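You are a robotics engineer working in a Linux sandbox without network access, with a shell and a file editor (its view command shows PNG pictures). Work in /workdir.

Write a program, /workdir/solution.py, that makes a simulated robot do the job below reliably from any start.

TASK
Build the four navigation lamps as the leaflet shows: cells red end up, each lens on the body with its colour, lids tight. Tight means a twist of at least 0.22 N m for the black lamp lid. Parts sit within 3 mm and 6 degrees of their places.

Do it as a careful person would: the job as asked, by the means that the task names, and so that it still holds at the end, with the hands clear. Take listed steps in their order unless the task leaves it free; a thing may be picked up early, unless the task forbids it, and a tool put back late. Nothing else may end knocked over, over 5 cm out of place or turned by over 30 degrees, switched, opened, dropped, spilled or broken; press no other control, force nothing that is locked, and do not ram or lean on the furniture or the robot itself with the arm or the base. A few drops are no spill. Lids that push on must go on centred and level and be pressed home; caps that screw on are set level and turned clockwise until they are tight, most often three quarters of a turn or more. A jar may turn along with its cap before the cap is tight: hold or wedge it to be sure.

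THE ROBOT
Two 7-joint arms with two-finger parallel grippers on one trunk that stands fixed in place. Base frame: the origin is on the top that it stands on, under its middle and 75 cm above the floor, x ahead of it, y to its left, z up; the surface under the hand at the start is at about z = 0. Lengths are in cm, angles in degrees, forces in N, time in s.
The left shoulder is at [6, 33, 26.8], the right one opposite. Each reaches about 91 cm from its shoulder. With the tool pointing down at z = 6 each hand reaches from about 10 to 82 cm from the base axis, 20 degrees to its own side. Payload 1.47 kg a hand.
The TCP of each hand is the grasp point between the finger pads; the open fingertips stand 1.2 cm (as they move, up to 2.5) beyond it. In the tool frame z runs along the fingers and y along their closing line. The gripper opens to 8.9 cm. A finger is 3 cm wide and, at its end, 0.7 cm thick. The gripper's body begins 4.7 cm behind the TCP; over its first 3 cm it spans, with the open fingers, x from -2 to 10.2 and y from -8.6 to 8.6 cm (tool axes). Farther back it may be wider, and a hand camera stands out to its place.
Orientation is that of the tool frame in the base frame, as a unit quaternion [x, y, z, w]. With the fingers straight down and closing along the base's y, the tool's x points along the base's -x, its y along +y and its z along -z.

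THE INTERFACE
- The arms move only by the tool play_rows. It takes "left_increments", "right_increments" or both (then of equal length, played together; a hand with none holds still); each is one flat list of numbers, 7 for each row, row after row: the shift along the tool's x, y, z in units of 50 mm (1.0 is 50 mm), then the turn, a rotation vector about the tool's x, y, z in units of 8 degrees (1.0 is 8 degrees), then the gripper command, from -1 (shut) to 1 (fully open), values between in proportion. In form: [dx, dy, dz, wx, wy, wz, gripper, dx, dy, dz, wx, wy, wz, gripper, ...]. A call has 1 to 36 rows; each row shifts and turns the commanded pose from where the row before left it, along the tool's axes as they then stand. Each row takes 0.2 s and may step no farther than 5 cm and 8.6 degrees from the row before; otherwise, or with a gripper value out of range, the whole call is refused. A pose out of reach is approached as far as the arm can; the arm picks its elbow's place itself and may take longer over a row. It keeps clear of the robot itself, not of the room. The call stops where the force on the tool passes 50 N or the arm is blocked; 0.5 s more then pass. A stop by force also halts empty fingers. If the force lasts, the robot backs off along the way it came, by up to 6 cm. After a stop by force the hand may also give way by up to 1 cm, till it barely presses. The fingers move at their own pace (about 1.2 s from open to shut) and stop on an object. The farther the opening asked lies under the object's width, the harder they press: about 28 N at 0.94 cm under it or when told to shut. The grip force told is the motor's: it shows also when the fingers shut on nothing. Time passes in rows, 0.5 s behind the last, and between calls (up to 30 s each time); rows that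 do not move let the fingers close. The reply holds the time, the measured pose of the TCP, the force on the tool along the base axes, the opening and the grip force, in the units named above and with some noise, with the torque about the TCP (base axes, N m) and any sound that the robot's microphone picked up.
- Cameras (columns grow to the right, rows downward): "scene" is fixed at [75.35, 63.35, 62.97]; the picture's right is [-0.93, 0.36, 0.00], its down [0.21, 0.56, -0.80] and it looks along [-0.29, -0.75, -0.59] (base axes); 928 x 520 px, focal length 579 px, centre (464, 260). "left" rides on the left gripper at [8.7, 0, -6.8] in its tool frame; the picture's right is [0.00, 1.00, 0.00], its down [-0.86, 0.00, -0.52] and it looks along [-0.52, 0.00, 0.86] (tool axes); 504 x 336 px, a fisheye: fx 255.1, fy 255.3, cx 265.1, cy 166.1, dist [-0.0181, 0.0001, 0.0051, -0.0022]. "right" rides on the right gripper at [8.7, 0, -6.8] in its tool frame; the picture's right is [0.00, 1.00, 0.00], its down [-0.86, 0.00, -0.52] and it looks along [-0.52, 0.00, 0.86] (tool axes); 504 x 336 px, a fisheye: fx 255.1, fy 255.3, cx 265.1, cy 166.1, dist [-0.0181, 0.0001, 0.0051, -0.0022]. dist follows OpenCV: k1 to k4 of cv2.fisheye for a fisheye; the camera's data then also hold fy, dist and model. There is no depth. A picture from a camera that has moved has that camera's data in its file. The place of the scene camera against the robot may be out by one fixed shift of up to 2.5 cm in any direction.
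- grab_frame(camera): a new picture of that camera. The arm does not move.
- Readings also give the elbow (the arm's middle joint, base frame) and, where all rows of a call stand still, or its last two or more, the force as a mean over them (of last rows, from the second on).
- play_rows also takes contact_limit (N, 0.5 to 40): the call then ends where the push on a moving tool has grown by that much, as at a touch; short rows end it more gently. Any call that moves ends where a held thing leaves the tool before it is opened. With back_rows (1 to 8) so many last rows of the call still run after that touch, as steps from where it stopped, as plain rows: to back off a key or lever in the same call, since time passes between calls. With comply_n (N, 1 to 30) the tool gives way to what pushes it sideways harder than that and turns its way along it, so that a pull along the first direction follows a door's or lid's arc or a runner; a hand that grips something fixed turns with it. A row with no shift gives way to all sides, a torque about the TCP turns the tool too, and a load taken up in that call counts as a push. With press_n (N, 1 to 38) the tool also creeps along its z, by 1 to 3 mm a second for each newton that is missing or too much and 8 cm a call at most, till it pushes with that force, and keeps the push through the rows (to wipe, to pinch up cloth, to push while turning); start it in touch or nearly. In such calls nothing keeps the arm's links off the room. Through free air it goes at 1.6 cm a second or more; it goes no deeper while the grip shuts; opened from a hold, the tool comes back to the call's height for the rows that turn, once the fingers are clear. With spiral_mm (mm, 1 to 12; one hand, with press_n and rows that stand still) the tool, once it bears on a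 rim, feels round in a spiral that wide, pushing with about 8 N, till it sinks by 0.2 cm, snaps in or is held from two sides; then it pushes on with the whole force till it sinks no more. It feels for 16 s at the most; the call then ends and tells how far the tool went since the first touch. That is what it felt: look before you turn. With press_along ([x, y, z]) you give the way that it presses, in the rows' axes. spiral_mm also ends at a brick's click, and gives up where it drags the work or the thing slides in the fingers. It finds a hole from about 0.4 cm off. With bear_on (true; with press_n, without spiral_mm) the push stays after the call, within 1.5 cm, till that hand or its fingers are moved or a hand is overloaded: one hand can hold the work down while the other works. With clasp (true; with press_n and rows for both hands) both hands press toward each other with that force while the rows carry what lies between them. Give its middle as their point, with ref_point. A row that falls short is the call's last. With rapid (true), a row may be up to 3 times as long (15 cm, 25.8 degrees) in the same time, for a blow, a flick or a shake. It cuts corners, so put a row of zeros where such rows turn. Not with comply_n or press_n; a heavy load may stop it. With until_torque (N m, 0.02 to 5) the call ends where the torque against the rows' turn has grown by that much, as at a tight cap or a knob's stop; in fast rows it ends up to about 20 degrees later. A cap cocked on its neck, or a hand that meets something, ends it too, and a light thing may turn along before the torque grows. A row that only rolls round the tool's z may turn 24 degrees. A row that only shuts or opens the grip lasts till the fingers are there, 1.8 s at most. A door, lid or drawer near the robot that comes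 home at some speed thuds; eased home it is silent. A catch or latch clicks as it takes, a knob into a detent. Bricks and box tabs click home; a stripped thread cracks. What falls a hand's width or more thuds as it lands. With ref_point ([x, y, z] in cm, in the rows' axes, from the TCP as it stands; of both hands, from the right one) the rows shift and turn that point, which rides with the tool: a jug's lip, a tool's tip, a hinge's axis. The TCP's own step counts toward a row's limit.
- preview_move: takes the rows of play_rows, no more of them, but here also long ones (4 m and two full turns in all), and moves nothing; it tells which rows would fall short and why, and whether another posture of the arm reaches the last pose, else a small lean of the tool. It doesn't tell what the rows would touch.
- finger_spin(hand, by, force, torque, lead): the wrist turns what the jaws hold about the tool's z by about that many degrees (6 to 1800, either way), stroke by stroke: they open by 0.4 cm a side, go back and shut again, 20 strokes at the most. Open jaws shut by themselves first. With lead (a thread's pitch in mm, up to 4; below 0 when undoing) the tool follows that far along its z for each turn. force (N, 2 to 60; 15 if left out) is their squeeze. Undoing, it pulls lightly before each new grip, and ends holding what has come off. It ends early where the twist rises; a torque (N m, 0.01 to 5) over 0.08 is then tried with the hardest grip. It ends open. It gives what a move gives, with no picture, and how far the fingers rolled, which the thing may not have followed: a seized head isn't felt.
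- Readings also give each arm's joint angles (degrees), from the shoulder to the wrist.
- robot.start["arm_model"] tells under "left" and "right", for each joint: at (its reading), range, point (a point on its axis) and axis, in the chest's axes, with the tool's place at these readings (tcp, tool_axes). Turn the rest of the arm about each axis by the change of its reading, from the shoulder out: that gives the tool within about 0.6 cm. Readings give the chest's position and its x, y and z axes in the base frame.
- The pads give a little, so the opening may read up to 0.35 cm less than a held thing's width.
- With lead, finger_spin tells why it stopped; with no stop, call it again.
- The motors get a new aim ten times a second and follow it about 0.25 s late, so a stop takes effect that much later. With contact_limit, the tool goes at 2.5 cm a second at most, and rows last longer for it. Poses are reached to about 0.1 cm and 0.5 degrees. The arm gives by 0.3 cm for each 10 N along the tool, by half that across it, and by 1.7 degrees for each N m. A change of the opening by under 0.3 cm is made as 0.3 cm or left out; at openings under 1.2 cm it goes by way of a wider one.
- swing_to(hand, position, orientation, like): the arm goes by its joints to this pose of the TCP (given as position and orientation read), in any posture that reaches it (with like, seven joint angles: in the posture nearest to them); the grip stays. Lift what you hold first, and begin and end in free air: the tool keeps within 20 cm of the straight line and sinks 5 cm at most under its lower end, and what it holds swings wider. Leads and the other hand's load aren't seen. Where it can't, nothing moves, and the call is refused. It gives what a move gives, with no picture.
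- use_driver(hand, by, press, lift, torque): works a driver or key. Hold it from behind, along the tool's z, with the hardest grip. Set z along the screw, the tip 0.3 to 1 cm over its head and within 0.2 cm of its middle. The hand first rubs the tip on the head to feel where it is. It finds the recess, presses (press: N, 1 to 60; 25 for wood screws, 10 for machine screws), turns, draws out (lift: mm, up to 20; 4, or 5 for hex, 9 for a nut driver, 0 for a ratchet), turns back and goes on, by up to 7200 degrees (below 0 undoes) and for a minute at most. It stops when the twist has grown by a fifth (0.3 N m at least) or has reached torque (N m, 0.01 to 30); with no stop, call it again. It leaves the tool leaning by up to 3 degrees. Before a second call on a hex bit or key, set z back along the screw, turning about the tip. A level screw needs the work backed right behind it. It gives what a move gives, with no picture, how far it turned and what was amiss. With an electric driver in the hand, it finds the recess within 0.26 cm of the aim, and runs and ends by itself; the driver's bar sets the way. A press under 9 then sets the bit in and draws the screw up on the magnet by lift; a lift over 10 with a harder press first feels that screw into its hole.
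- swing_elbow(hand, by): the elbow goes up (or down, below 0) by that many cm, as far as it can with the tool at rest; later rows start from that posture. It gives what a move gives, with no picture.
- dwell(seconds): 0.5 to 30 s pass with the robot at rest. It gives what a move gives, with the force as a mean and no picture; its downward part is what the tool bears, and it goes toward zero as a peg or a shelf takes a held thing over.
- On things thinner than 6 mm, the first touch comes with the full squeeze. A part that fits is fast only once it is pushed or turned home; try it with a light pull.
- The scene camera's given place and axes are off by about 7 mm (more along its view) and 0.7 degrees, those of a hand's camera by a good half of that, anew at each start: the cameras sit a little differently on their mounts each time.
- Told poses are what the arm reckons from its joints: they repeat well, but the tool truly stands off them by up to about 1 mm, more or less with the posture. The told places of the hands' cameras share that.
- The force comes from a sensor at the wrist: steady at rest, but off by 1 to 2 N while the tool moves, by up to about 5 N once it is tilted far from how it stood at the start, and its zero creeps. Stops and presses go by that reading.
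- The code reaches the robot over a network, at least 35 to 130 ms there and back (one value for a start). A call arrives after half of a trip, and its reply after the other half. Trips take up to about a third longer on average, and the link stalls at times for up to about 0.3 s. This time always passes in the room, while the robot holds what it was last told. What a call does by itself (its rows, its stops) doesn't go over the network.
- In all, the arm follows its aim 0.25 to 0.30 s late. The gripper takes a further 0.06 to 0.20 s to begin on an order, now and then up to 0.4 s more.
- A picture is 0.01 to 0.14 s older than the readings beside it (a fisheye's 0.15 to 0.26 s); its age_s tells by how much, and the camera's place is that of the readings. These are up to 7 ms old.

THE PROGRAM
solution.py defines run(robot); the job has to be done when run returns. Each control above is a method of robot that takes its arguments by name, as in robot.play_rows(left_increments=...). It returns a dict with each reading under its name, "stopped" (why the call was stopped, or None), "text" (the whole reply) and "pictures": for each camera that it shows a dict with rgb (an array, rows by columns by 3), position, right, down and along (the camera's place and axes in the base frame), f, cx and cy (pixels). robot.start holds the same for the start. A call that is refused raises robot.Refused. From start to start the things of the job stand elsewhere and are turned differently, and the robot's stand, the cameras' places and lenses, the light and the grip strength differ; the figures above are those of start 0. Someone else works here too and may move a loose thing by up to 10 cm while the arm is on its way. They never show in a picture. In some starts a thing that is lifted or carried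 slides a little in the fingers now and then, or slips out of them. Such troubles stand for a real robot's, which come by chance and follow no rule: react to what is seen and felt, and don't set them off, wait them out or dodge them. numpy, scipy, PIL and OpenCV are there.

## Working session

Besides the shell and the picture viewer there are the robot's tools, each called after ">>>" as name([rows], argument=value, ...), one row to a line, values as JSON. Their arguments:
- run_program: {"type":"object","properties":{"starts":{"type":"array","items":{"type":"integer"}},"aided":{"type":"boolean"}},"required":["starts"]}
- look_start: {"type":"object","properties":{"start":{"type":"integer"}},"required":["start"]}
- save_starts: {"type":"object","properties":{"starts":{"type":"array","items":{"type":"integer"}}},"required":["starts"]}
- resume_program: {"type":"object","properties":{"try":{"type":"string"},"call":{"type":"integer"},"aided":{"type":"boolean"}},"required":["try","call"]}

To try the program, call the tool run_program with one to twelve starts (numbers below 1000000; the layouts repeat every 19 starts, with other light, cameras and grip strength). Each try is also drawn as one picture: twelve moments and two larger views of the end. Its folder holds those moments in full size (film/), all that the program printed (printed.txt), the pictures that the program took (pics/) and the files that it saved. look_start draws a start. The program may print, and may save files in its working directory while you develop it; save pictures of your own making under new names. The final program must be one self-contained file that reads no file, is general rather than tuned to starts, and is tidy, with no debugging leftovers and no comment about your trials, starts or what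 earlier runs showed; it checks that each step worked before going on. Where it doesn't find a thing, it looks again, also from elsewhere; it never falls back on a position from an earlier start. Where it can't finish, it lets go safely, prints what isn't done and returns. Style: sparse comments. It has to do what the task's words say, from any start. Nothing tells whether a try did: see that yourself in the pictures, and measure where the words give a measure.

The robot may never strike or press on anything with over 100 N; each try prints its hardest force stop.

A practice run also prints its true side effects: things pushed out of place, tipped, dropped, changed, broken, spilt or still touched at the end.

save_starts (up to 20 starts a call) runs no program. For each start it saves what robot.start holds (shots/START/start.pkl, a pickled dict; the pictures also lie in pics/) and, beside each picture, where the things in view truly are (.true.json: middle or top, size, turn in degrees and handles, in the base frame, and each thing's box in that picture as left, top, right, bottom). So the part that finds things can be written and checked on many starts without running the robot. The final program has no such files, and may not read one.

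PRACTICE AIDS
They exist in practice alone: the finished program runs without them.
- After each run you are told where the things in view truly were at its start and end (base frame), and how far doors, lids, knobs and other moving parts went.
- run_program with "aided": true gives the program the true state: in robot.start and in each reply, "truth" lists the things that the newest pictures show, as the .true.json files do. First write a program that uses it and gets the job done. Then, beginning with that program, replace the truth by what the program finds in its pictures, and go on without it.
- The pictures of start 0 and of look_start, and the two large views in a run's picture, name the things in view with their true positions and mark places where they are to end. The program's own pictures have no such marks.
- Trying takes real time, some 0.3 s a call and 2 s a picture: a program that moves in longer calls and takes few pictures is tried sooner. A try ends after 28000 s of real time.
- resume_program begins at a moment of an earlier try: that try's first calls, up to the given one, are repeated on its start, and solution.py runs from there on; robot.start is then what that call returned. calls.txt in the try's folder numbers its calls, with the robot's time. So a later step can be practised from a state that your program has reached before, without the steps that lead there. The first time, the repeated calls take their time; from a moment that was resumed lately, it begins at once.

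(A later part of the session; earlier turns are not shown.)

```bash
cd /workdir && cat src/b_vision.py
```

```text
# ---------------------------------------------------------------- pictures

class Camera:
    """What is learnt about one hand camera: the error of its mount and its colour cast."""

    def __init__(self):
        self.shift, self.twist, self.gains = np.zeros(3), np.eye(3), np.ones(3, np.float32)


class Shot:
    """One fisheye picture, with the pose and opening of the hand that took it."""

    def __init__(self, picture, camera, pose, opening):
        self.camera, self.pose, self.boxes = camera, pose, finger_boxes(opening)
        self.raw = np.asarray(picture["rgb"], np.float32)
        self.told = np.array(picture["position"], float)
        u, _, vt = np.linalg.svd(np.column_stack([picture["right"], picture["down"], picture["along"]]))
        self.told_axes = u @ vt
        self.focal = np.array([picture["f"], picture["fy"]])
        self.middle = np.array([picture["cx"], picture["cy"]])
        self.dist = np.r_[np.asarray(picture["dist"], float)[::-1], 1.0]
        self.maps = self.gains = self.load = None

    @property
    def eye(self):
        return self.told + self.told_axes @ self.camera.shift

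    @property
    def axes(self):
        return self.told_axes @ self.camera.twist

    def project(self, points):
        q = (points - self.eye) @ self.axes
        r = np.hypot(q[..., 0], q[..., 1]) + 1e-12
        t = np.minimum(np.arctan2(r, q[..., 2]), 1.5)
        return q[..., :2] * (t * np.polyval(self.dist, t * t) / r)[..., None] * self.focal + self.middle

    def ray(self, pixels):
        m = (np.asarray(pixels, float) - self.middle) / self.focal
        d = np.linalg.norm(m, axis=-1, keepdims=True) + 1e-12
        t = d
        for _ in range(4):
            t = d / np.polyval(self.dist, t * t)
        return np.concatenate([m / d * np.sin(t), np.cos(t)], -1) @ self.axes.T

    def on_level(self, pixel, z):
        d = self.ray(pixel)
        return self.eye + d * (z - self.eye[2]) / min(d[2], -1e-3)

    def sees(self, points, solids=(), margin=0.1):
        uv = self.project(points)
        rows, cols = self.raw.shape[:2]
        ok = (uv[:, 0] > 4) & (uv[:, 0] < cols - 5) & (uv[:, 1] > 4) & (uv[:, 1] < rows - 20)
        ok &= np.linalg.norm((uv - self.middle) / self.focal, axis=1) < 0.98
        rest = np.flatnonzero(ok & (uv[:, 1] > 0.55 * rows))
        if len(rest):
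            start = (points[rest] - self.pose[0]) @ self.pose[1]
            way = (self.eye - self.pose[0]) @ self.pose[1] - start + 1e-9
            t = (self.boxes[:, :, None] + np.array([-1, 1])[:, None, None] * (0.1, -0.03, 0.1) - start) / way
            ok[rest] = ~(np.maximum(t.min(1).max(-1), 0.02) < t.max(1).min(-1)).any(0)
        for solid in solids:
            ok[ok] = ~solid.hides(points[ok], self.eye, margin)
        return ok

    def sample(self, name, uv):
        flat = uv.reshape(-1, uv.shape[-2], 2).astype(np.float32)
        image = self.map(name)
        out = cv2.remap(image, flat, None, cv2.INTER_LINEAR, borderMode=cv2.BORDER_REPLICATE)
        return out.reshape(uv.shape[:-1] + image.shape[2:])

    def map(self, name):
        if self.gains is not self.camera.gains:
            self.gains = self.camera.gains
            self.maps = colour_maps(np.minimum(self.raw * self.gains, 255 * self.gains.min()))
        return self.maps[name]

    def plan_view(self, names, grid, solids=()):
        """Maps sampled at a grid of points, NaN where these are out of view."""
        seen = self.sees(grid.reshape(-1, 3), [*solids, self.load] if self.load else solids).reshape(grid.shape[:2])
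        uv = self.project(grid)
        return [np.where(seen, self.sample(name, uv), np.nan) for name in names]


def colour_maps(rgb):
    """The picture, and for each colour of the scene how well each pixel matches it (0 to 1)."""
    soft = cv2.GaussianBlur(rgb, (0, 0), 0.7)
    r, g, b = (soft[..., i] + 8 for i in range(3))
    warm, cool = np.log(r / g), np.log(b / g)
    table = 1 - ramp(np.hypot(warm + 0.23, cool - 0.08), 0.08, 0.14)
    value = soft.max(2)
    level = value / (np.percentile(value[table > 0.5], 65) if table.sum() > 500 else 130.0)
    grey = 1 - ramp(np.hypot(warm - 0.03, cool + 0.06), 0.10, 0.18)
    red = ramp(warm, 0.4, 0.7) * ramp(cool + warm * 0.5, -0.4, -0.1)
    blue = ramp(cool, 0.16, 0.34) * (1 - ramp(warm, 0.3, 0.6))
    maps = dict(
        rgb=rgb, value=rgb.max(2), pale=rgb.min(2), red=red, blue=blue, table=table * ramp(level, 0.2, 0.35),
        green=ramp(-warm, 0.1, 0.4) * ramp(-cool, 0.06, 0.22),
        yellow=ramp(-cool - 0.7 * warm, 0.45, 0.75) * ramp(warm, -0.1, 0.1),
        white=grey * ramp(level, 0.5, 0.8),
        black=np.maximum(grey * (1 - ramp(level, 0.75, 1.0)), 1 - ramp(level, 0.26, 0.4)),
        wood=(1 - ramp(np.hypot(warm - 0.2, (cool + 0.4) * 0.6), 0.09, 0.15)) * ramp(level, 0.35, 0.5),
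        led=ramp(-cool, 0.12, 0.35) * ramp(level, 0.5, 0.7) * (1 - ramp(warm, 0.3, 0.5)),
        cell=np.maximum(np.maximum(red, blue), ramp(warm + 2 * np.minimum(cool, 0.1), 0.12, 0.3) * ramp(warm, 0.03, 0.12)))
    return {name: np.ascontiguousarray(m, np.float32) for name, m in maps.items()}


# ---------------------------------------------------------------- outline fitting

def rim(centre, axis, radius, count):
    """Points, tangents and outward directions of a circle."""
    out = radials(axis, count)
    return np.stack([centre + radius * out, np.cross(axis, out), out])


def flanks(solid, eye, count):
    """The same for the two straight sides of a cylinder's silhouette."""
    d = eye - solid.centre
    d = d - (d @ solid.axis) * solid.axis
    reach = np.linalg.norm(d)
    if reach < 1.3 * solid.radius:
        return np.zeros((3, 0, 3))
    c, side = solid.radius / reach, np.cross(solid.axis, d / reach)
    out = np.repeat([c * d / reach + s * np.sqrt(1 - c * c) * side for s in (-1, 1)], count, axis=0)
    along = np.tile(np.linspace(-0.4, 0.4, count), 2)[:, None] * solid.height * solid.axis
    return np.stack([solid.centre + along + solid.radius * out, np.broadcast_to(solid.axis, out.shape), out])


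def facing(line, eye):
    return (line[2] * unit(eye - line[0])).sum(1)


def silhouette(solid, eye, count=28):
    lines = [flanks(solid, eye, int(np.clip(solid.height / solid.radius * count / 7, 2, count / 2)))]
    for end, sign in ((solid.top, 1), (solid.foot, -1)):
        line = rim(end, solid.axis, solid.radius, count)
        lines.append(line[:, (facing(line, eye) > 0) != (sign * solid.axis @ (eye - end) > 0)])
    return np.concatenate(lines, 1)


def outline(part, eye):
    """The silhouette of a part and the edges that show within it."""
    count = 24 if part.kind == "cell" else 48
    lines = [silhouette(part, eye, count)]
    sign = 1 if part.axis @ (eye - part.centre) > 0 else -1
    end = part.top if sign > 0 else part.foot
    if sign * part.axis @ unit(eye - end) > 0.25:
        line = rim(end, part.axis, part.radius, count)
        if part.kind in ("ring", "lens"):
            lines.append(line[:, facing(line, eye) > 0])
        if sign > 0 or part.kind != "cell":
            lines += [rim(end + sign * rise * part.axis, part.axis, r, count if r > 1 else 12) for r, rise in part.shape.marks]
    if part.kind == "cell":
        line = rim(part.foot + CELL_RED_FROM * part.axis, part.axis, part.radius, count)
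        lines.append(line[:, facing(line, eye) > 0.2])
    return np.concatenate(lines, 1)


def normals(shot, line):
    """Pixels of an outline, their outward normals, and how far each moves outward per cm of shift."""
    uv = shot.project(line[0])
    slope = (shot.project(line[0][None] + 0.01 * np.eye(3)[:, None]) - uv) / 0.01
    t = np.einsum("knc,nk->nc", slope, line[1])
    n = unit(np.column_stack([t[:, 1], -t[:, 0]]))
    gain = np.einsum("knc,nc->nk", slope, n)
    flip = np.where((gain * line[2]).sum(1) < 0, -1, 1)[:, None]
    return uv, n * flip, gain * flip


def find_edges(shot, line, name, sign, reach, least):
    """Searches across an outline for edges; gives the points, gains, offsets (px) and which were found."""
    if not line.shape[1]:
        return line[0], line[0], np.zeros(0), np.zeros(0, bool)
    uv, n, gain = normals(shot, line)
    steps = np.arange(-reach - 2.5, reach + 2.51, 0.5)
    profile = shot.sample(name, uv[:, None] + steps[:, None] * n[:, None])
    slope = 2 * gaussian_filter1d(profile, 1.4, axis=1, order=1, mode="nearest")
    slope = np.linalg.norm(slope, axis=2) if slope.ndim == 3 else slope * sign
    peak = (slope[:, 1:-1] >= slope[:, :-2]) & (slope[:, 1:-1] > slope[:, 2:]) & (np.abs(steps[1:-1]) <= reach)
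    worth = np.where(peak, slope[:, 1:-1], 0) / (1 + (steps[1:-1] / reach) ** 2)
    i, k = np.arange(len(uv)), 1 + worth.argmax(1)
    a, b, c = slope[i, k - 1], slope[i, k], slope[i, k + 1]
    offset = steps[k] + 0.25 * np.clip((a - c) / np.minimum(a - 2 * b + c, -1e-6), -1, 1)
    return line[0], gain, offset, peak[i, k - 1] & (b > least)


def robust_step(rows, offsets, scale, prior, pull):
    """Least squares with outliers weighted down; prior holds the inverse spread of each unknown."""
    step = np.zeros(rows.shape[1])
    for spread in (4 * scale, 2 * scale, scale, scale):
        w = 1 / (1 + ((offsets - rows @ step) / spread) ** 2) / max(1.0, 2 * scale) ** 2
        step = np.linalg.solve(rows.T @ (rows * w[:, None]) + np.diag(prior ** 2),
                               rows.T @ (w * offsets) + prior ** 2 * pull)
    return step


def solids_for(shot, solids, part):
    """Those solids that may hide the part in this picture."""
    way = unit(part.centre - shot.eye)
    near = []
    for solid in list(solids) + ([shot.load] if shot.load else []):
        d = solid.centre - shot.eye
        if np.linalg.norm(d - (d @ way) * way) < np.hypot(solid.radius, solid.height / 2) + 3.6:
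            near.append(solid)
    return near


def visible(part, shot, line, solids):
    seen = shot.sees(line[0], solids)
    if part.kind == "cell" and abs(part.axis[2]) > 0.8:
        seen &= line[0, :, 2] > HOLDER_TOP + 0.2
    return seen


def paint(part):
    return {"cell": "cell", "lid": "black"}.get(part.kind, part.colour)


def fit_part(start, shots, solids, coarse=(), fine=(2.0, 1.5, 1.5), shift=1.0, tilt=20.0, frame=np.eye(3), pivot=None):
    """Refines a pose on the part's colour (coarse reaches, px), then on all its edges (fine reaches).

    shift and tilt tell how far off the given pose may be, along the frame's axes and about them at the pivot.
    Gives the part and the share of its edges that agree.
    """
    prior = 1 / np.r_[np.ones(3) * shift, np.ones(3) * np.radians(tilt)]
    pivot = start.centre if pivot is None else pivot
    near = [solids_for(shot, solids, start) for shot in shots]
    part, change, found = start, np.zeros(6), 0.0
    for stage, reach in enumerate(tuple(coarse) + tuple(fine)):
        rough = stage < len(coarse)
        search = (paint(part), -1, reach, 0.06) if rough else ("rgb", 0, reach, 4.0)
        rows, offsets, total = [np.zeros((0, 6))], [np.zeros(0)], 0
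        for shot, hiding in zip(shots, near):
            line = silhouette(part, shot.eye) if rough else outline(part, shot.eye)
            points, gain, offset, ok = find_edges(shot, line[:, visible(part, shot, line, hiding)], *search)
            lever = points - pivot - frame @ change[:3]
            rows.append(np.hstack([gain @ frame, np.cross(lever, gain) @ frame])[ok])
            offsets.append(offset[ok])
            total += len(ok)
        rows, offsets = np.concatenate(rows), np.concatenate(offsets)
        if len(offsets) < 8:
            return part, 0.0
        step = robust_step(rows, offsets, max(0.35, reach / 4), prior, -change)
        change = change + step
        spin = cv2.Rodrigues(frame @ change[3:])[0]
        part = start.moved(pivot + frame @ change[:3] + spin @ (start.centre - pivot), spin @ start.axis)
        found = np.sum(np.abs(offsets - rows @ step) < 0.7) / total
    return part, float(found)


def locate(guess, shots, solids):
    """The pose that fits best near a rough guess, and the share of its edges that agree."""
    flat, fine = guess.kind in ("ring", "lid"), (3.0, 2.0, 1.5)
    rough = fit_part(guess, shots, solids, (9, 6, 4, 3), (), 2.0, 0.5 if flat else 30.0)[0]
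    fits = [fit_part(rough, shots, solids, fine=fine)]
    if guess.colour == "white" and fits[0][1] < 0.8:
        fits.append(fit_part(guess, shots, solids, fine=(4.0,) + fine, tilt=3.0))
    if flat and 0.25 < max(agree for _, agree in fits) < 0.8:
        fits += [fit_part(rough.moved(rough.centre, rough.axis + 0.33 * way), shots, solids, (6, 4, 3), fine, 2.0)
                 for way in radials(rough.axis, 5)]
    return max(fits, key=lambda fit: fit[1])


def fit_load(was, shot, solids):
    """The pose of the part in the hand: about as it was, unless one that has moved in the grip fits much better."""
    at, axes = shot.pose
    closing = unit(axes[:, 1] * (1, 1, 0))
    frame = np.column_stack([np.cross(closing, UP), closing, UP])
    pinch = at + (fingertip(was.to_tool(shot.pose).span) - was.shape.bite / 2) * axes[:, 2]

    def edges(part):
        return max(visible(part, shot, outline(part, shot.eye), ()).sum(), 1)

    def fits(drops, swings, shift, tilt):
        for drop, swing in itertools.product(drops, swings):
            spin = turn(closing, swing)
            guess = was.moved(pinch + spin @ (was.centre - pinch) - drop * UP, spin @ was.axis)
            part, agree = fit_part(guess, [shot], solids, (), (4.0, 3.0, 2.0, 1.5, 1.5), shift, tilt, frame, pinch)
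            unlikely = angle(part.axis, was.axis) / 200 + 2 * max(part.foot[2] - was.foot[2] - 0.1, 0) * (not swing)
            yield part, agree * min(edges(part) / edges(was), 1) - unlikely

    drops = np.arange(0, was.shape.bite, 0.22)
    now, agree = next(fits([0], [0], (0.02, 0.06, 0.03), (0.6, 0.3, 0.01)))
    slid = fits(drops, [0], (0.02, 0.06, 0.3), (0.6, 2.0, 0.01))
    rolled = fits([0], [0], (0.2, 0.06, 0.03), (0.6, 0.3, 0.01)) if was.kind != "cell" else ()
    swung = fits(drops[::2], (0, -12, 12, -25, 25), (0.4, 0.06, 0.3), (1.0, 10.0, 1.0))
    for enough, margin, others in ((0.85, 0.1, itertools.chain(slid, rolled)), (0.36, 0.2, swung)):
        if agree < enough:
            other, better = max(others, key=lambda fit: fit[1])
            if better > agree + margin:
                now, agree = other, better
    return now


def circle_on(shot, name, face, axis, radius):
    return shot.sample(name, shot.project(rim(face, axis, radius, 40)[0])[None])


def shows_hole(shot, face, axis):
    """How clearly a face has a lone dark spot in its middle, from 0 to 1."""
    middle, around = (circle_on(shot, "value", face, axis, radius) for radius in (0.2, 0.85))
    return 1 - ramp(middle.min() / (np.percentile(around, 15) + 1), 0.5, 0.8)


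def looks_like_top(part, shot, face):
    """How much a face looks like the top, from 0 to 1: a ring has its LEDs there, a lid has its hole below."""
    if part.kind == "ring":
        rgb = circle_on(shot, "rgb", face, part.axis, 1.25)[0]
        waves = np.abs(np.fft.rfft(rgb[:, 2] / (rgb[:, 1] + 1))) / (len(rgb) / 2)
        eightfold, washed_out = waves[8] - waves[[5, 6, 10, 11]].mean(), ramp(np.median(rgb.min(1)), 235, 250)
        return max(ramp(circle_on(shot, "led", face, part.axis, 1.25).mean(), 0.05, 0.3),
                   ramp(eightfold, 0.008, 0.025), 0.5 * washed_out)
    return 1 - shows_hole(shot, face, part.axis)


def contrast(part, shot, solids):
    """How much more the part's colour shows just inside its silhouette than outside; None if hidden."""
    line = silhouette(part, shot.eye, 16)
    seen = visible(part, shot, line, solids)
    if seen.mean() < 0.4:
        return None
    uv, n, _ = normals(shot, line[:, seen])
    depth = np.clip(0.26 * shot.focal[0] / np.linalg.norm(part.centre - shot.eye), 1.8, 5.0)
    inside, outside = shot.sample(paint(part), np.stack([uv - depth * n, uv + depth * n]))
    score = float(np.mean(inside - 0.6 * outside))
    view = unit(shot.eye - part.centre)
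    if part.kind == "cell":
        near = unit(np.cross(part.axis, np.cross(view, part.axis))) * part.radius
        spots = shot.project(part.foot + near + np.outer([2.2, 2.9, 4.1, 4.5], part.axis))[None]
        ends = (shot.sample("blue", spots) - shot.sample("red", spots))[0] * (1, 1, -1, -1)
        score += 0.5 * (float(np.mean(ends if abs(part.axis @ view) < 0.95 else
                                      ends[2:] if part.axis @ view > 0 else ends[:2])) - 0.8)
    elif part.kind != "lens" and abs(part.axis @ view) > 0.5:
        face = part.top if part.axis @ view > 0 else part.foot
        top = looks_like_top(part, shot, face)
        score += 0.4 * ((top if part.axis @ view > 0 else 1 - top) - 0.6)
        if part.kind == "ring":
            # It is as white as the plate: there its hole and LEDs have to stand in for its outline.
            score += 0.6 * float(np.mean(inside * outside)) * (0.6 * shows_hole(shot, face, part.axis) + 0.4 * top)
    return score


def likeness(part, shots, solids):
    """The mean contrast over the pictures that show the part, and their number."""
    scores = [s for s in (contrast(part, shot, solids_for(shot, solids, part)) for shot in shots) if s is not None]
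    return (float(np.mean(scores)) if scores else 0.0), len(scores)


def right_way(part, shots, solids):
    """The part, end for end if it clearly looks more like that; a lens is the same either way."""
    other = part.moved(part.centre, -part.axis)
    if part.kind == "lens":
        return other if other.axis[2] > 0.75 else part
    return other if likeness(other, shots, solids)[0] > likeness(part, shots, solids)[0] + 0.15 else part


# ---------------------------------------------------------------- the rack

class Rack:
    """The plate with the four lamp bodies, and the parts that sit in them."""
    SPOTS = np.array([[-6.0, -5.0, 0], [-6.0, 5.0, 0], [6.0, -5.0, 0], [6.0, 5.0, 0]])
    WELL, TOP, POST = 1.18, 5.6, 11.0

    def __init__(self):
        self.origin, self.yaw = np.zeros(3), 0.0
        self.colours = [None] * 4
        self.filled = {}

    def spot(self, lamp, side=0):
        return self.origin + turn(UP, self.yaw) @ (self.SPOTS[lamp] + (side * self.WELL, 0, 0))

    def corners(self, margin=0.0):
        return self.origin + (np.sign(self.SPOTS) * np.add((11.5, 10.2, 0), margin)) @ turn(UP, self.yaw).T

    def bears(self, part):
        return any(np.linalg.norm((part.centre - self.spot(lamp))[:2]) < 2.6 for lamp in range(4))

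    def thread_under(self, part):
        """The seat of a lid that lies on a post: it has caught the thread there and can't be lifted."""
        seats = self.vacant("lid") if part.kind == "lid" and part.axis[2] > 0.95 else []
        return next((s for s in seats if np.linalg.norm(part.centre - self.seated(s, part.colour).centre) < 0.8), None)

    def vacant(self, kind):
        seats = [(kind, lamp, side) for lamp in range(4) for side in ((-1, 1) if kind == "cell" else (0,))]
        return [seat for seat in seats if seat not in self.filled]

    def seated(self, seat, colour=None):
        kind, lamp, side = seat
        shape = SHAPES[kind]
        return Part.make(kind, colour or self.filled[seat], self.spot(lamp, side) + (shape.seat + shape.height / 2) * UP)

    def solids(self):
        out = []
        for lamp in range(4):
            spot = self.spot(lamp)
            out.append(column(spot, 2.55, spot[2] + 1.7, spot[2] + 5.2))
            out.append(column(spot, 2.15, spot[2] + 5.2, spot[2] + self.TOP))
            out.append(column(spot, 0.25, spot[2] + self.TOP, spot[2] + self.POST))
        return out + [self.seated(seat) for seat in self.filled]

    def around(self, seat):
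        """The solids that may hide the part in that seat: not those that it covers."""
        spot = self.spot(seat[1])
        return [s for s in self.solids() if seat[0] == "cell" or s.radius < 0.5 or np.linalg.norm((s.centre - spot)[:2]) > 2]

    def outline(self, shot):
        """Visible edges of the bodies, each with its outward direction toward the brighter side."""
        eye, solids, lines = shot.eye, self.solids(), []
        for lamp in range(4):
            spot = self.spot(lamp)
            foot = rim(spot + 1.17 * UP, UP, 2.97, 36)
            shoulder = rim(spot + 5.12 * UP, UP, 2.57, 36)
            low, high = rim(spot + 2.9 * UP, UP, 2.6, 30), rim(spot + 3.52 * UP, UP, 2.57, 30)
            low[2] *= -1
            own = [foot[:, facing(foot, eye) > 0], shoulder[:, facing(shoulder, eye) < -0.05],
                   flanks(column(spot, 2.57, spot[2] + 3.7, spot[2] + 5.1), eye, 4),
                   low[:, facing(low, eye) < -0.35], high[:, facing(high, eye) > 0.35]]
            own += [rim(self.spot(lamp, side) + self.TOP * UP, UP, 0.725, 20) for side in (-1, 1)
                    if ("cell", lamp, side) not in self.filled]
            line = np.concatenate(own, 1)
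            body = solids[3 * lamp:3 * lamp + 2]
            others = solids[:3 * lamp] + solids[3 * lamp + 2:] + ([shot.load] if shot.load else [])
            seen = shot.sees(line[0], solids_for(shot, others, body[0]), 0.08)
            lines.append(line[:, seen & ~body[0].hides(line[0], eye, -0.05) & ~body[1].hides(line[0], eye, -0.05)])
        return np.concatenate(lines, 1)

    def fit(self, shots, reaches=(4, 2.5, 1.5, 1.5), calibrate=False):
        """Fits its place, and on request the camera's mount; gives the share of edges that agree."""
        camera, loose = shots[0].camera, 1.0 if calibrate else 1e4
        prior = np.r_[0.3, 0.3, 1.0 if calibrate else 8.0, 3.0, np.full(3, 2.0 * loose), np.full(3, 80.0 * loose)]
        found = 0.0
        for reach in reaches:
            rows, offsets, total = [], [], 0
            for shot in shots:
                points, gain, offset, ok = find_edges(shot, self.outline(shot), "value", 1, reach, 2.5)
                rows.append(np.column_stack([gain, np.cross(points - self.origin, gain)[:, 2], -gain @ shot.told_axes,
                                             -np.cross(points - shot.eye, gain) @ shot.told_axes])[ok])
                offsets.append(offset[ok])
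                total += len(ok)
            rows, offsets = np.concatenate(rows), np.concatenate(offsets)
            if len(offsets) < 30:
                return 0.0
            pull = np.r_[0, 0, -self.origin[2], 0, -camera.shift, -Rotation.from_matrix(camera.twist).as_rotvec()]
            step = robust_step(rows, offsets, max(0.3, reach / 5), prior, pull * np.r_[[1] * 4, [calibrate] * 6])
            self.origin, self.yaw = self.origin + step[:3], self.yaw + np.degrees(step[3])
            if calibrate:
                camera.shift = camera.shift + step[4:7]
                camera.twist = Rotation.from_rotvec(step[7:]).as_matrix() @ camera.twist
            found = np.sum(np.abs(offsets - rows @ step) < 0.7) / total
        return float(found)

    def search(self, shots, known=False):
        """Looks for a pale plate with four dark feet in a plan view; gives how well the best place matches."""
        grid = GRID[::2, ::2] + 1.2 * UP
        views = np.array([shot.plan_view(["pale"], grid)[0] for shot in shots])
        seen = ~np.isnan(views).all(0)
        pale = np.nan_to_num(views).max(0)
        pale = np.where(seen, pale, np.median(pale[seen])).astype(np.float32)
        x, y = np.meshgrid(*[np.arange(-34, 35) * 0.5] * 2, indexing="ij")
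        best = (-1.0, None, None)
        for yaw in range(0, 180, 3):
            c, s, _ = heading(yaw)
            u, v = np.abs(c * x + s * y), np.abs(c * y - s * x)
            plate = (u < 11.3) & (v < 10.0)
            model = np.where(np.hypot(u - 6, v - 5) < 2.9, -2.0, np.where(plate, 1.0, -0.3))
            used = (u < 12.8) & (v < 11.5)
            model = ((model - model[used].mean()) * used).astype(np.float32)
            match = cv2.filter2D(pale, -1, model)
            mean = cv2.filter2D(pale, -1, (used / used.sum()).astype(np.float32))
            power = cv2.filter2D(pale * pale, -1, used.astype(np.float32)) - used.sum() * mean ** 2
            match /= np.sqrt((np.maximum(power, 0) + used.sum() * 200.0) * (model ** 2).sum())
            i, j = np.unravel_index(match.argmax(), match.shape)
            if match[i, j] > best[0]:
                best = (float(match[i, j]), grid[i, j] * (1, 1, 0), yaw)
        self.origin = best[1]
        self.yaw = self.yaw + (best[2] - self.yaw + 90) % 180 - 90 if known else float(best[2])
        return best[0]

    def balance(self, shots):
        """Sets the camera's colour gains so that the plate is grey."""
        spots = np.array([(x, y, PLATE_TOP) for x in np.linspace(-10, 10, 15) for y in np.linspace(-8, 8, 13)
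                          if np.hypot(abs(x) - 6, abs(y) - 5) > 3.8]) @ turn(UP, self.yaw).T + self.origin
        pixels = []
        for shot in shots:
            uv = np.round(shot.project(spots[shot.sees(spots, self.solids(), 0.6)])).astype(int)
            pixels.append(shot.raw[uv[:, 1], uv[:, 0]] + 1)
        pixels = np.concatenate(pixels)
        shots[0].camera.gains = np.median(pixels[:, 1:2] / pixels, axis=0).astype(np.float32)

    def read_colours(self, shots):
        votes = np.zeros((4, 4))
        for lamp, shot in itertools.product(range(4), shots):
            band = rim(self.spot(lamp) + 3.2 * UP, UP, 2.6, 40)
            points = band[0][(facing(band, shot.eye) > 0.35) & shot.sees(band[0], self.solids(), 0.0)]
            if len(points):
                votes[lamp] += [shot.sample(c, shot.project(points)[None]).sum() for c in COLOURS]
        votes /= votes.sum(1, keepdims=True) + 1e-6
        order = max(itertools.permutations(range(4)), key=lambda p: votes[range(4), p].sum())
        self.colours = [COLOURS[i] for i in order]
```

```bash
cd /workdir && cat src/c_arm.py src/d_plan.py
```

```text
# ---------------------------------------------------------------- the arms

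Pose = namedtuple("Pose", "at axes")
DOWN = np.diag([-1.0, 1.0, -1.0])
WIDE = 8.9
UPPER_ARM, FOREARM, WRIST_BACK, WRIST_SIDE = 29.7, 35.1, 24.7, 7.6
WRIST_BALL = np.concatenate([9.5 * np.cos(t) * radials(UP, 36) - 8.0 * np.sin(t) * UP for t in np.linspace(0, 1.4, 7)])
HOPELESS = 200.0
# Within these angles of the first joint, the shoulder's housing is turned away from the table's things.
FIRST_JOINT = {"left": (10, 62), "right": (0, 95)}
ELBOW_ROOM = 42.0
# Where the left hand waits (the right one opposite), and how far the working hand must stay from there.
WAITING, HAND_ROOM = np.array([32.0, 42.0, 27.0]), 23.0


def pointing_down(at, yaw, pitch=0.0):
    """At yaw 180 the camera is on the far side; a positive pitch leans the fingers toward it."""
    return Pose(np.array(at, float), turn(UP, yaw) @ DOWN @ turn((0, 1, 0), pitch))


def placed(pose, points):
    return pose.at + points @ pose.axes.T


def shifted(pose, by):
    return Pose(pose.at + by, pose.axes)


def at_height(pose, z):
    return shifted(pose, (z - pose.at[2]) * UP)


def wrapped(degrees):
    return (degrees + 180) % 360 - 180


def swing_and_yaw(axes):
    swing = tipping(-UP, axes[:, 2])
    flat = swing.T @ axes @ DOWN
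    return cv2.Rodrigues(swing)[0].ravel(), np.degrees(np.arctan2(flat[1, 0], flat[0, 0]))


class Linkage:
    """The joints of one arm. It has one to spare, so the elbow can swivel while the tool stands still."""

    def __init__(self, model, first_range):
        self.points, self.axes, self.zero, self.tcp = (np.array(model[key]) for key in ("point", "axis", "at", "tcp"))
        self.first_range = first_range

    def lay_out(self, joints):
        """The Jacobian, the elbow's place, and how far it leans out of the upright plane through shoulder and wrist."""
        spin, shift, points, axes = np.eye(3), np.zeros(3), [], []
        for point, axis, change in zip(self.points, self.axes, joints - self.zero):
            points.append(shift + spin @ point)
            axes.append(spin @ axis)
            step = turn(axes[-1], change)
            spin, shift = step @ spin, points[-1] + step @ (shift - points[-1])
        out, elbow = unit(points[5] - points[1]), points[3] - points[1]
        side = unit(np.cross(UP, out))
        lean = np.degrees(np.arctan2(elbow @ side, elbow @ np.cross(out, side)))
        return np.vstack([np.cross(axes, shift + spin @ self.tcp - points).T, np.transpose(axes)]), points[3], lean

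    def discomfort(self, joints, poses):
        """A cost for following the poses from these joint angles, with the least motion as the arm does."""
        worst, (low, high) = 0.0, self.first_range
        for a, b in zip(poses, poses[1:]):
            step = np.r_[b.at - a.at, cv2.Rodrigues(b.axes @ a.axes.T)[0].ravel()]
            change = 0.0
            for _ in range(2):
                jacobian, elbow, lean = self.lay_out(joints + change / 2)
                change = np.degrees(jacobian.T @ np.linalg.solve(jacobian @ jacobian.T + 1e-3 * np.eye(6), step))
            joints = joints + change
            excess = np.array([abs(lean) - 40, low - joints[0], joints[0] - high, abs(elbow[1]) - ELBOW_ROOM])
            worst = max(worst, abs(lean) / 20 + np.maximum(excess, 0) @ (0.1, 0.33, 0.33, 0.5))
        return worst

    @staticmethod
    def twin(joints):
        """The other setting of the shoulder that puts the elbow in the same place."""
        return np.r_[wrapped(joints[0] + 180), -joints[1], wrapped(joints[2] + 180), joints[3:]]

    def swivel(self, joints, sign, count):
        """Joint angles with the same pose of the tool, ever farther one way round."""
        way = sign * np.linalg.svd(self.lay_out(joints)[0])[2][-1]
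        for _ in range(count):
            for _ in range(2):
                null = np.linalg.svd(self.lay_out(joints + 6 * way)[0])[2][-1]
                way = null * np.sign(null @ way)
            joints = joints + 12 * way
            yield joints


class Arm:
    def __init__(self, robot, side):
        self.robot, self.side, self.sign = robot, side, 1 if side == "left" else -1
        self.linkage = Linkage(robot.start["arm_model"][side], FIRST_JOINT[side])
        self.shoulder = self.linkage.points[1] + robot.start["chest position"]
        self.camera, self.opening, self.held, self.taken_at = Camera(), WIDE, None, None
        self.read(robot.start)

    def read(self, reply, aim=None):
        """Takes the readings; the commanded pose is kept as long as the arm is seen to be there."""
        side = self.side
        self.pose = Pose(np.array(reply[side + "_position"], float),
                         Rotation.from_quat(reply[side + "_orientation"]).as_matrix())
        self.width, self.force = reply[side + "_gripper_width"], np.array(reply[side + "_contact_force"])
        self.joints = np.array(reply[side + "_joint angles"])
        self.stopped, self.reply = reply["stopped"], reply
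        there = (aim is not None and not self.stopped and np.linalg.norm(aim.at - self.pose.at) < 0.3
                 and np.trace(aim.axes.T @ self.pose.axes) > 2.9988)
        self.aim = aim if there else self.pose
        return there

    @property
    def dropped(self):
        return "left the" in (self.stopped or "")

    def azimuth(self, pose):
        d = pose.at - WRIST_BACK * pose.axes[:, 2] - self.shoulder
        return np.degrees(np.arctan2(d[1], d[0]))

    def bearing(self, pose):
        """How far the wrist is rolled from the middle of its range, anticlockwise from above."""
        return wrapped(swing_and_yaw(pose.axes)[1] - self.azimuth(pose) - 180)

    def facing(self, at, bearing=0.0, pitch=0.0):
        return pointing_down(at, self.azimuth(Pose(np.array(at, float), DOWN)) + 180 + bearing, pitch)

    def wrist(self, pose):
        along = pose.axes[:, 2]
        d = pose.at - WRIST_BACK * along - self.shoulder
        return self.shoulder + d - WRIST_SIDE * unit(d - (d @ along) * along)

    def forearm(self, pose):
        """Points on the underside of the wrist and the forearm, with the elbow up."""
        wrist = self.wrist(pose)
        reach, out = np.linalg.norm(wrist - self.shoulder), unit(wrist - self.shoulder)
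        ahead = min((UPPER_ARM ** 2 - FOREARM ** 2 + reach ** 2) / (2 * reach), UPPER_ARM)
        elbow = self.shoulder + ahead * out + np.sqrt(max(UPPER_ARM ** 2 - ahead ** 2, 0)) * unit(UP - out[2] * out)
        return np.concatenate([wrist + t * (elbow - wrist) + size * WRIST_BALL for t, size in ((0, 1), (0.25, 0.8), (0.5, 0.7))])

    def stretch(self, pose):
        """A cost that grows as the wrist gets too near to the shoulder or too far from it, or nears the other hand."""
        wrist, other = self.wrist(pose), WAITING * (1, -self.sign, 1)
        reach = np.linalg.norm(wrist - self.shoulder)
        gap = min(np.linalg.norm((point - other)[:2]) for point in (pose.at, wrist))
        return (max(reach - 60, 0) + max(20 - reach, 0) + max(HAND_ROOM + 4 - gap, 0)
                + HOPELESS * (not 13.5 < reach < 64.0 or gap < HAND_ROOM))

    def strain(self, pose):
        roll = abs(self.bearing(pose))
        return self.stretch(pose) + roll / 200 + max(roll - 115, 0) / 10 + HOPELESS * (roll > 160)

    def postures(self, goals):
        """The postures to swivel through so as to pass the goals in comfort; none if the present one will do."""
        poses, ways = self.path(goals, 8.0, 20.0), []
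        now = self.linkage.discomfort(self.joints, poses)
        if now < 2.2:
            return []
        for sign in (-1, 1):
            track = list(self.linkage.swivel(self.joints, sign, 20))
            ways += [(self.linkage.discomfort(track[i], poses) + i / 20, track[i::-3][::-1]) for i in range(1, 20, 2)]
            if abs(self.joints[1]) < 45:
                track = list(self.linkage.swivel(self.linkage.twin(self.joints), sign, 14))
                ways += [(self.linkage.discomfort(joints, poses) + 1.0, [joints]) for joints in track[::2]]
        cost, way = min(ways, key=lambda w: w[0])
        return way if cost < now - 0.6 else []

    def swing(self, joints):
        pose = dict(position=self.aim.at.tolist(), orientation=Rotation.from_matrix(self.aim.axes).as_quat().tolist())
        try:
            self.read(self.robot.swing_to(hand=self.side, like=joints.tolist(), **pose), self.aim)
        except self.robot.Refused:
            pass

    def path(self, goals, step=4.8, roll=8.2):
        """Poses in steps along straight lines through the goals, rolling within the wrist's range."""
        poses = [self.aim]
        bearing = self.sign * self.joints[6]
        bearing += wrapped(self.bearing(self.aim) - bearing)
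        for goal in goals:
            start = poses[-1]
            (swing, yaw), end = swing_and_yaw(start.axes), swing_and_yaw(goal.axes)[0]
            spin = self.bearing(goal) - bearing + wrapped(self.azimuth(goal) - self.azimuth(start))
            bearing = self.bearing(goal)
            turning = np.hypot(1.1 * abs(spin), np.degrees(np.linalg.norm(end - swing)))
            turning += 0.5 * abs(spin) * min(np.linalg.norm(np.cross(swing, end)), 1.0)
            count = int(max(np.linalg.norm(goal.at - start.at) / step, turning / roll)) + 1
            for t in np.arange(1, count + 1) / count:
                axes = cv2.Rodrigues(swing + t * (end - swing))[0] @ turn(UP, yaw + t * spin) @ DOWN
                poses.append(Pose(start.at + t * (goal.at - start.at), axes))
        return poses

    def row(self, shift=(0, 0, 0), spin=(0, 0, 0)):
        grip = np.clip(self.opening / 4.46 - 1, -1, 1)
        return [float(v) for v in (*np.divide(shift, 5), *np.divide(spin, 8), grip)]

    def rows(self, poses):
        return [self.row((b.at - a.at) @ a.axes, np.degrees(Rotation.from_matrix(a.axes.T @ b.axes).as_rotvec()))
                for a, b in zip(poses, poses[1:])]

    def play(self, rows, aim=None, **options):
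        return self.read(self.robot.play_rows(**{self.side + "_increments": sum(rows, [])}, **options), aim)

    def go(self, *goals, step=4.8, rest=0, **options):
        """Moves through the goals; tells whether it got there."""
        poses = self.path(goals, step)
        poses += poses[-1:] * rest
        for i in range(0, len(poses) - 1, 36):
            there = self.play(self.rows(poses[i:i + 37]), poses[i:i + 37][-1], **options)
            if self.stopped:
                break
        return there

    def roll(self, by):
        """Turns the downward hand quickly, anticlockwise from above."""
        count = int(abs(by) / 23) + 1
        self.play([self.row(spin=(0, 0, -by / count))] * count, Pose(self.aim.at, turn(UP, by) @ self.aim.axes))

    def reaches(self, *goals):
        rows = self.rows(self.path(goals, 25.0, 40.0))
        try:
            return "every row is in reach" in self.robot.preview_move(**{self.side + "_increments": sum(rows, [])})
        except self.robot.Refused:
            return False

    def grip(self, opening):
        self.opening = opening
        self.play([self.row()], self.aim)

    def look(self):
        shot = Shot(self.robot.grab_frame(camera=self.side)["pictures"][self.side], self.camera, self.pose, self.width)
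        shot.load = self.held and self.held.to_world(self.pose)
        return shot


# ---------------------------------------------------------------- planning

# slack: how far above the pose the fingers may come to rest on something and still be shut.
Grasp = namedtuple("Grasp", "arm part pose opening slack")
CRUISE = 12.6
DETOUR = 12.0
MOST_LEAN = {"cell": 7.0, "ring": 26.0, "lens": 26.0, "lid": 3.5}


def cheapest_first(options, extra):
    """Yields (cost, option) in order; extra gives the share of the cost that is slow to reckon."""
    heap = [(cost, i, False, option) for i, (cost, option) in enumerate(options) if cost < HOPELESS]
    heapq.heapify(heap)
    while heap:
        cost, i, whole, option = heapq.heappop(heap)
        if not whole:
            heapq.heappush(heap, (cost + extra(option), i, True, option))
        elif cost < HOPELESS:
            yield cost, option


def frame_of(part):
    """The direction from which a part is taken, the point to pinch, and the room below that point."""
    shape = part.shape
    if not part.lies:
        top = part.axis * np.sign(part.axis[2])
        return top, part.centre + top * (shape.height - shape.bite) / 2, shape.height - shape.bite / 2 - 0.24
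    top = unit(UP - part.axis[2] * part.axis)
    return top, part.centre + part.axis * max(shape.height / 2 - 1.2, 0), shape.radius - 0.2


def grasp_pose(part, yaw, pitch, slide, roll):
    top, pinch, room = frame_of(part)
    axes = turn(part.axis, roll) @ tipping(UP, top) @ pointing_down(pinch, yaw, pitch).axes
    held = part.to_tool(Pose(pinch, axes))
    if held.crosswise:
        pinch = part.centre + top * max(part.radius - 0.7, 0)
    pinch = pinch + slide * (part.axis if part.lies and not held.crosswise else unit(np.cross(axes[:, 1], -top)))
    room -= 0.02 * abs(roll)
    cos, sin, _ = heading(abs(pitch))
    bite = part.shape.bite / 2
    aside = 0.0 if room - 1.5 * sin > bite * cos else np.clip(pitch / 25, -1, 1)
    bite = min(bite, (room - (1.5 - abs(aside)) * sin) / cos)
    return Pose(pinch - axes @ (-aside, 0, fingertip(held.span) - bite), axes)


def approaches(part):
    """Yaw, pitch, offset along the pads and roll about the part for taking it, each with a cost."""
    if part.lies:
        slides = (0, 1.1, -1.1) + (-2.3, -3.4) * (part.height > 4)
        for yaw in np.degrees(np.arctan2(part.axis[1], part.axis[0])) + np.array([0, 180]):
            yield from ((yaw, pitch, 0, 0, 0) for pitch in (-35, 52, 60))
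            for skew, pitch, slide, roll in itertools.product((0, -16, 16), (0, -16, 16), slides, (0, -14, 14)):
                yield yaw + skew, pitch, slide, roll, abs(skew) / 3 + abs(pitch) / 8 + abs(slide) + abs(roll) / 5
            for pitch, slide in itertools.product((0, -20, 20, -38, 45), (0, -1, 1)):
                yield yaw + 90, pitch, slide * (0.3 if abs(pitch) > 30 else 0.9), 0, 4 + abs(pitch) / 15 + abs(slide)
        return
    for yaw in range(0, 360, 15):
        yield from ((yaw, 0, slide, 0, 4 * abs(slide)) for slide in (0, -1.0, 1.0))
        if yaw % 30 == 0:
            yield from ((yaw, pitch, 0, 0, abs(pitch) / 8) for pitch in (12, -12, 24, -24))
            yield from ((yaw, pitch, 0, 0, 0) for pitch in (-35, 52, 60) if part.axis[2] < 0)


def lean_of(held):
    """The pitch of the tool at which the held part is upright."""
    return 90.0 if held.crosswise else float(np.degrees(np.arctan2(held.axis[0], -held.axis[2])))


def resting_pitch(held):
    """The pitch at which to set the held part down, and by how many right angles it is then off upright."""
    lean = lean_of(held)
    return next((lean - 90 * tip, abs(tip)) for tip in (0, 1, -1, 2, -2) if -42 < lean - 90 * tip < 63)


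def holding(held, foot, yaw):
    """The pose of the hand that has the held part above this point, upright if it can."""
    pitch, tip = resting_pitch(held)
    axes = pointing_down(foot, yaw, pitch).axes
    axis = axes @ held.axis
    axes = tipping(axis, axis * (1, 1, 0) if tip == 1 else (1 - tip) * UP) @ axes
    return Pose(foot + (held.radius if tip == 1 else held.height / 2) * UP - axes @ held.centre, axes)


def cruising(pose, held=None):
    """The pose raised till the fingers and their load clear the posts."""
    low = -2.5 * pose.axes[2, 2] + 1.5 * abs(pose.axes[2, 0]) + 3.0 * abs(pose.axes[2, 1])
    if held:
        load = held.to_world(Pose(np.zeros(3), pose.axes))
        low = max(low, load.drop - load.centre[2])
    return at_height(pose, max(CRUISE + low, pose.at[2]))


def seat_point(rack, seat):
    return rack.spot(*seat[1:]) + SHAPES[seat[0]].seat * UP


def fits_directly(held):
    centred = held.kind != "lid" or abs(held.centre[0]) < 0.5
    return centred and abs(lean_of(held)) < MOST_LEAN[held.kind]


def grasps(bench, arms, parts, seat, relief=None):
    """Ways to take one of the parts with a view to that seat, cheapest first."""
    options, reliefs, target = [], {}, seat_point(bench.rack, seat)
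    for part in parts:
        caught = bench.rack.thread_under(part)
        for yaw, pitch, slide, roll, cost in approaches(part):
            if caught and cost:
                continue
            pose = grasp_pose(part, yaw, pitch, slide, roll)
            held = part.to_tool(pose)
            gaps = (1.8,) if 0.1 < abs(held.axis[1]) < 0.7 else (1.8, 0.9)
            slacks = (0, 0.6) if held.crosswise else (0,) if pitch or roll else (0, 0.85 if part.lies else 0.6)
            for arm in arms:
                onward = DETOUR * (1 + 1.5 * resting_pitch(held)[1])
                if fits_directly(held):
                    there = arm.azimuth(Pose(target, DOWN)) + (180 if pitch >= 0 else 0)
                    onward = min(onward, arm.stretch(cruising(holding(held, target, there), held)))
                total = cost + onward + arm.strain(pose) + max(arm.stretch(cruising(pose, held)) - arm.stretch(pose), 0)
                total += 6 * abs(pose.axes[2, 1]) + 1.5 * (arm is not arms[0]) + max(-arm.sign * pose.at[1], 0) / 6
                options += [(total + 2 * (gap < 1) + 10 * (slack > 0), Grasp(arm, part, pose, held.span + gap, slack))
                            for gap in gaps for slack in slacks]

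    def hindrance(grasp):
        arm, part, pose, opening, slack = grasp
        if part not in reliefs:
            reliefs[part] = relief or Relief(bench, bench.solids(part))
        repeats = sum(20 * (old.pose.axes[:, 1] @ pose.axes[:, 1]) ** 4 + 4 * (old.arm is arm)
                      + 4 * (np.trace(old.pose.axes.T @ pose.axes) > 2.9) for old in bench.failures_at(part) if slack < old.slack)
        return reliefs[part].crowding(arm, shifted(pose, slack * UP), opening) + 50 * np.tanh(repeats / 50)

    return cheapest_first(options, hindrance)


def seatings(bench, arm, seat):
    """Yaws at which the arm may put its load into that seat, best first."""
    rack, held, foot = bench.rack, arm.held, seat_point(bench.rack, seat)
    if not fits_directly(held):
        return iter(())
    relief = Relief(bench, [s for s in bench.solids() if np.linalg.norm((s.centre - rack.spot(seat[1]))[:2]) > 2])
    now, options = arm.bearing(arm.aim), []
    for yaw in (rack.yaw, rack.yaw + 180) if held.kind == "cell" else range(0, 360, 15):
        pose = cruising(holding(held, foot, yaw), held)
        if held.kind == "lid":
            options.append((arm.stretch(pose) + abs(arm.bearing(pose) - 130) / 30 + HOPELESS * (arm.bearing(pose) > 145), yaw))
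        else:
            options.append((arm.strain(pose) + abs(arm.bearing(pose) - now) / 200, yaw))
    ranked = cheapest_first(options, lambda yaw: relief.crowding(arm, holding(held, foot, yaw), held.span + 1.4))
    return (yaw for cost, yaw in ranked if cost < 2 * DETOUR)


def resting_places(bench, arm, arms, seat):
    """Poses in which to set the load down on a free, level spot, so as to take it better from there."""
    held, relief = arm.held, Relief(bench, bench.solids())
    size = max(held.radius, held.height / 2 * (resting_pitch(held)[1] == 1))
    ground = bench.ground
    level = cv2.dilate(relief.height, disc(size + 1.5)) - cv2.erode(ground, disc(size + 1.5)) < 0.05
    roomy = cv2.dilate(relief.height, disc(size + 3.5)) < PLATE_TOP + 0.3
    inland = cv2.erode(bench.free.astype(np.uint8), disc(size + 4.0), borderValue=0) > 0
    spots = (GRID + ground[..., None] * UP)[::8, ::8][(level & roomy & inland)[::8, ::8]]
    target = seat_point(bench.rack, seat)
    taker = min(arms, key=lambda a: a.stretch(cruising(Pose(target, DOWN))))
    if arm.stretch(Pose(target * (1, 1, 0) + 19 * UP, DOWN)) < 4:
        taker = arm

    def awkwardness(spot):
        hand = Pose(spot + 12 * UP, DOWN)
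        return arm.stretch(hand) + taker.stretch(hand) + (np.linalg.norm(spot - arm.aim.at) + np.linalg.norm(spot - target)) / 20

    options = []
    for spot in sorted(spots, key=awkwardness)[:60]:
        for yaw in range(0, 360, 30):
            pose = holding(held, spot, yaw)
            options.append((awkwardness(spot) + arm.strain(pose) + arm.stretch(cruising(pose, held)), pose))

    def onward(pose):
        part = held.to_world(pose)
        cost = relief.crowding(arm, shifted(pose, abs(pose.axes[2, 0]) * 1.2 * UP), held.span + 1.4)
        if part.lies and cost < DETOUR:
            cost += next(grasps(bench, [arm], [part], seat, relief), (HOPELESS,))[0] - DETOUR
        return cost

    return (pose for _, pose in cheapest_first(options, onward))
```

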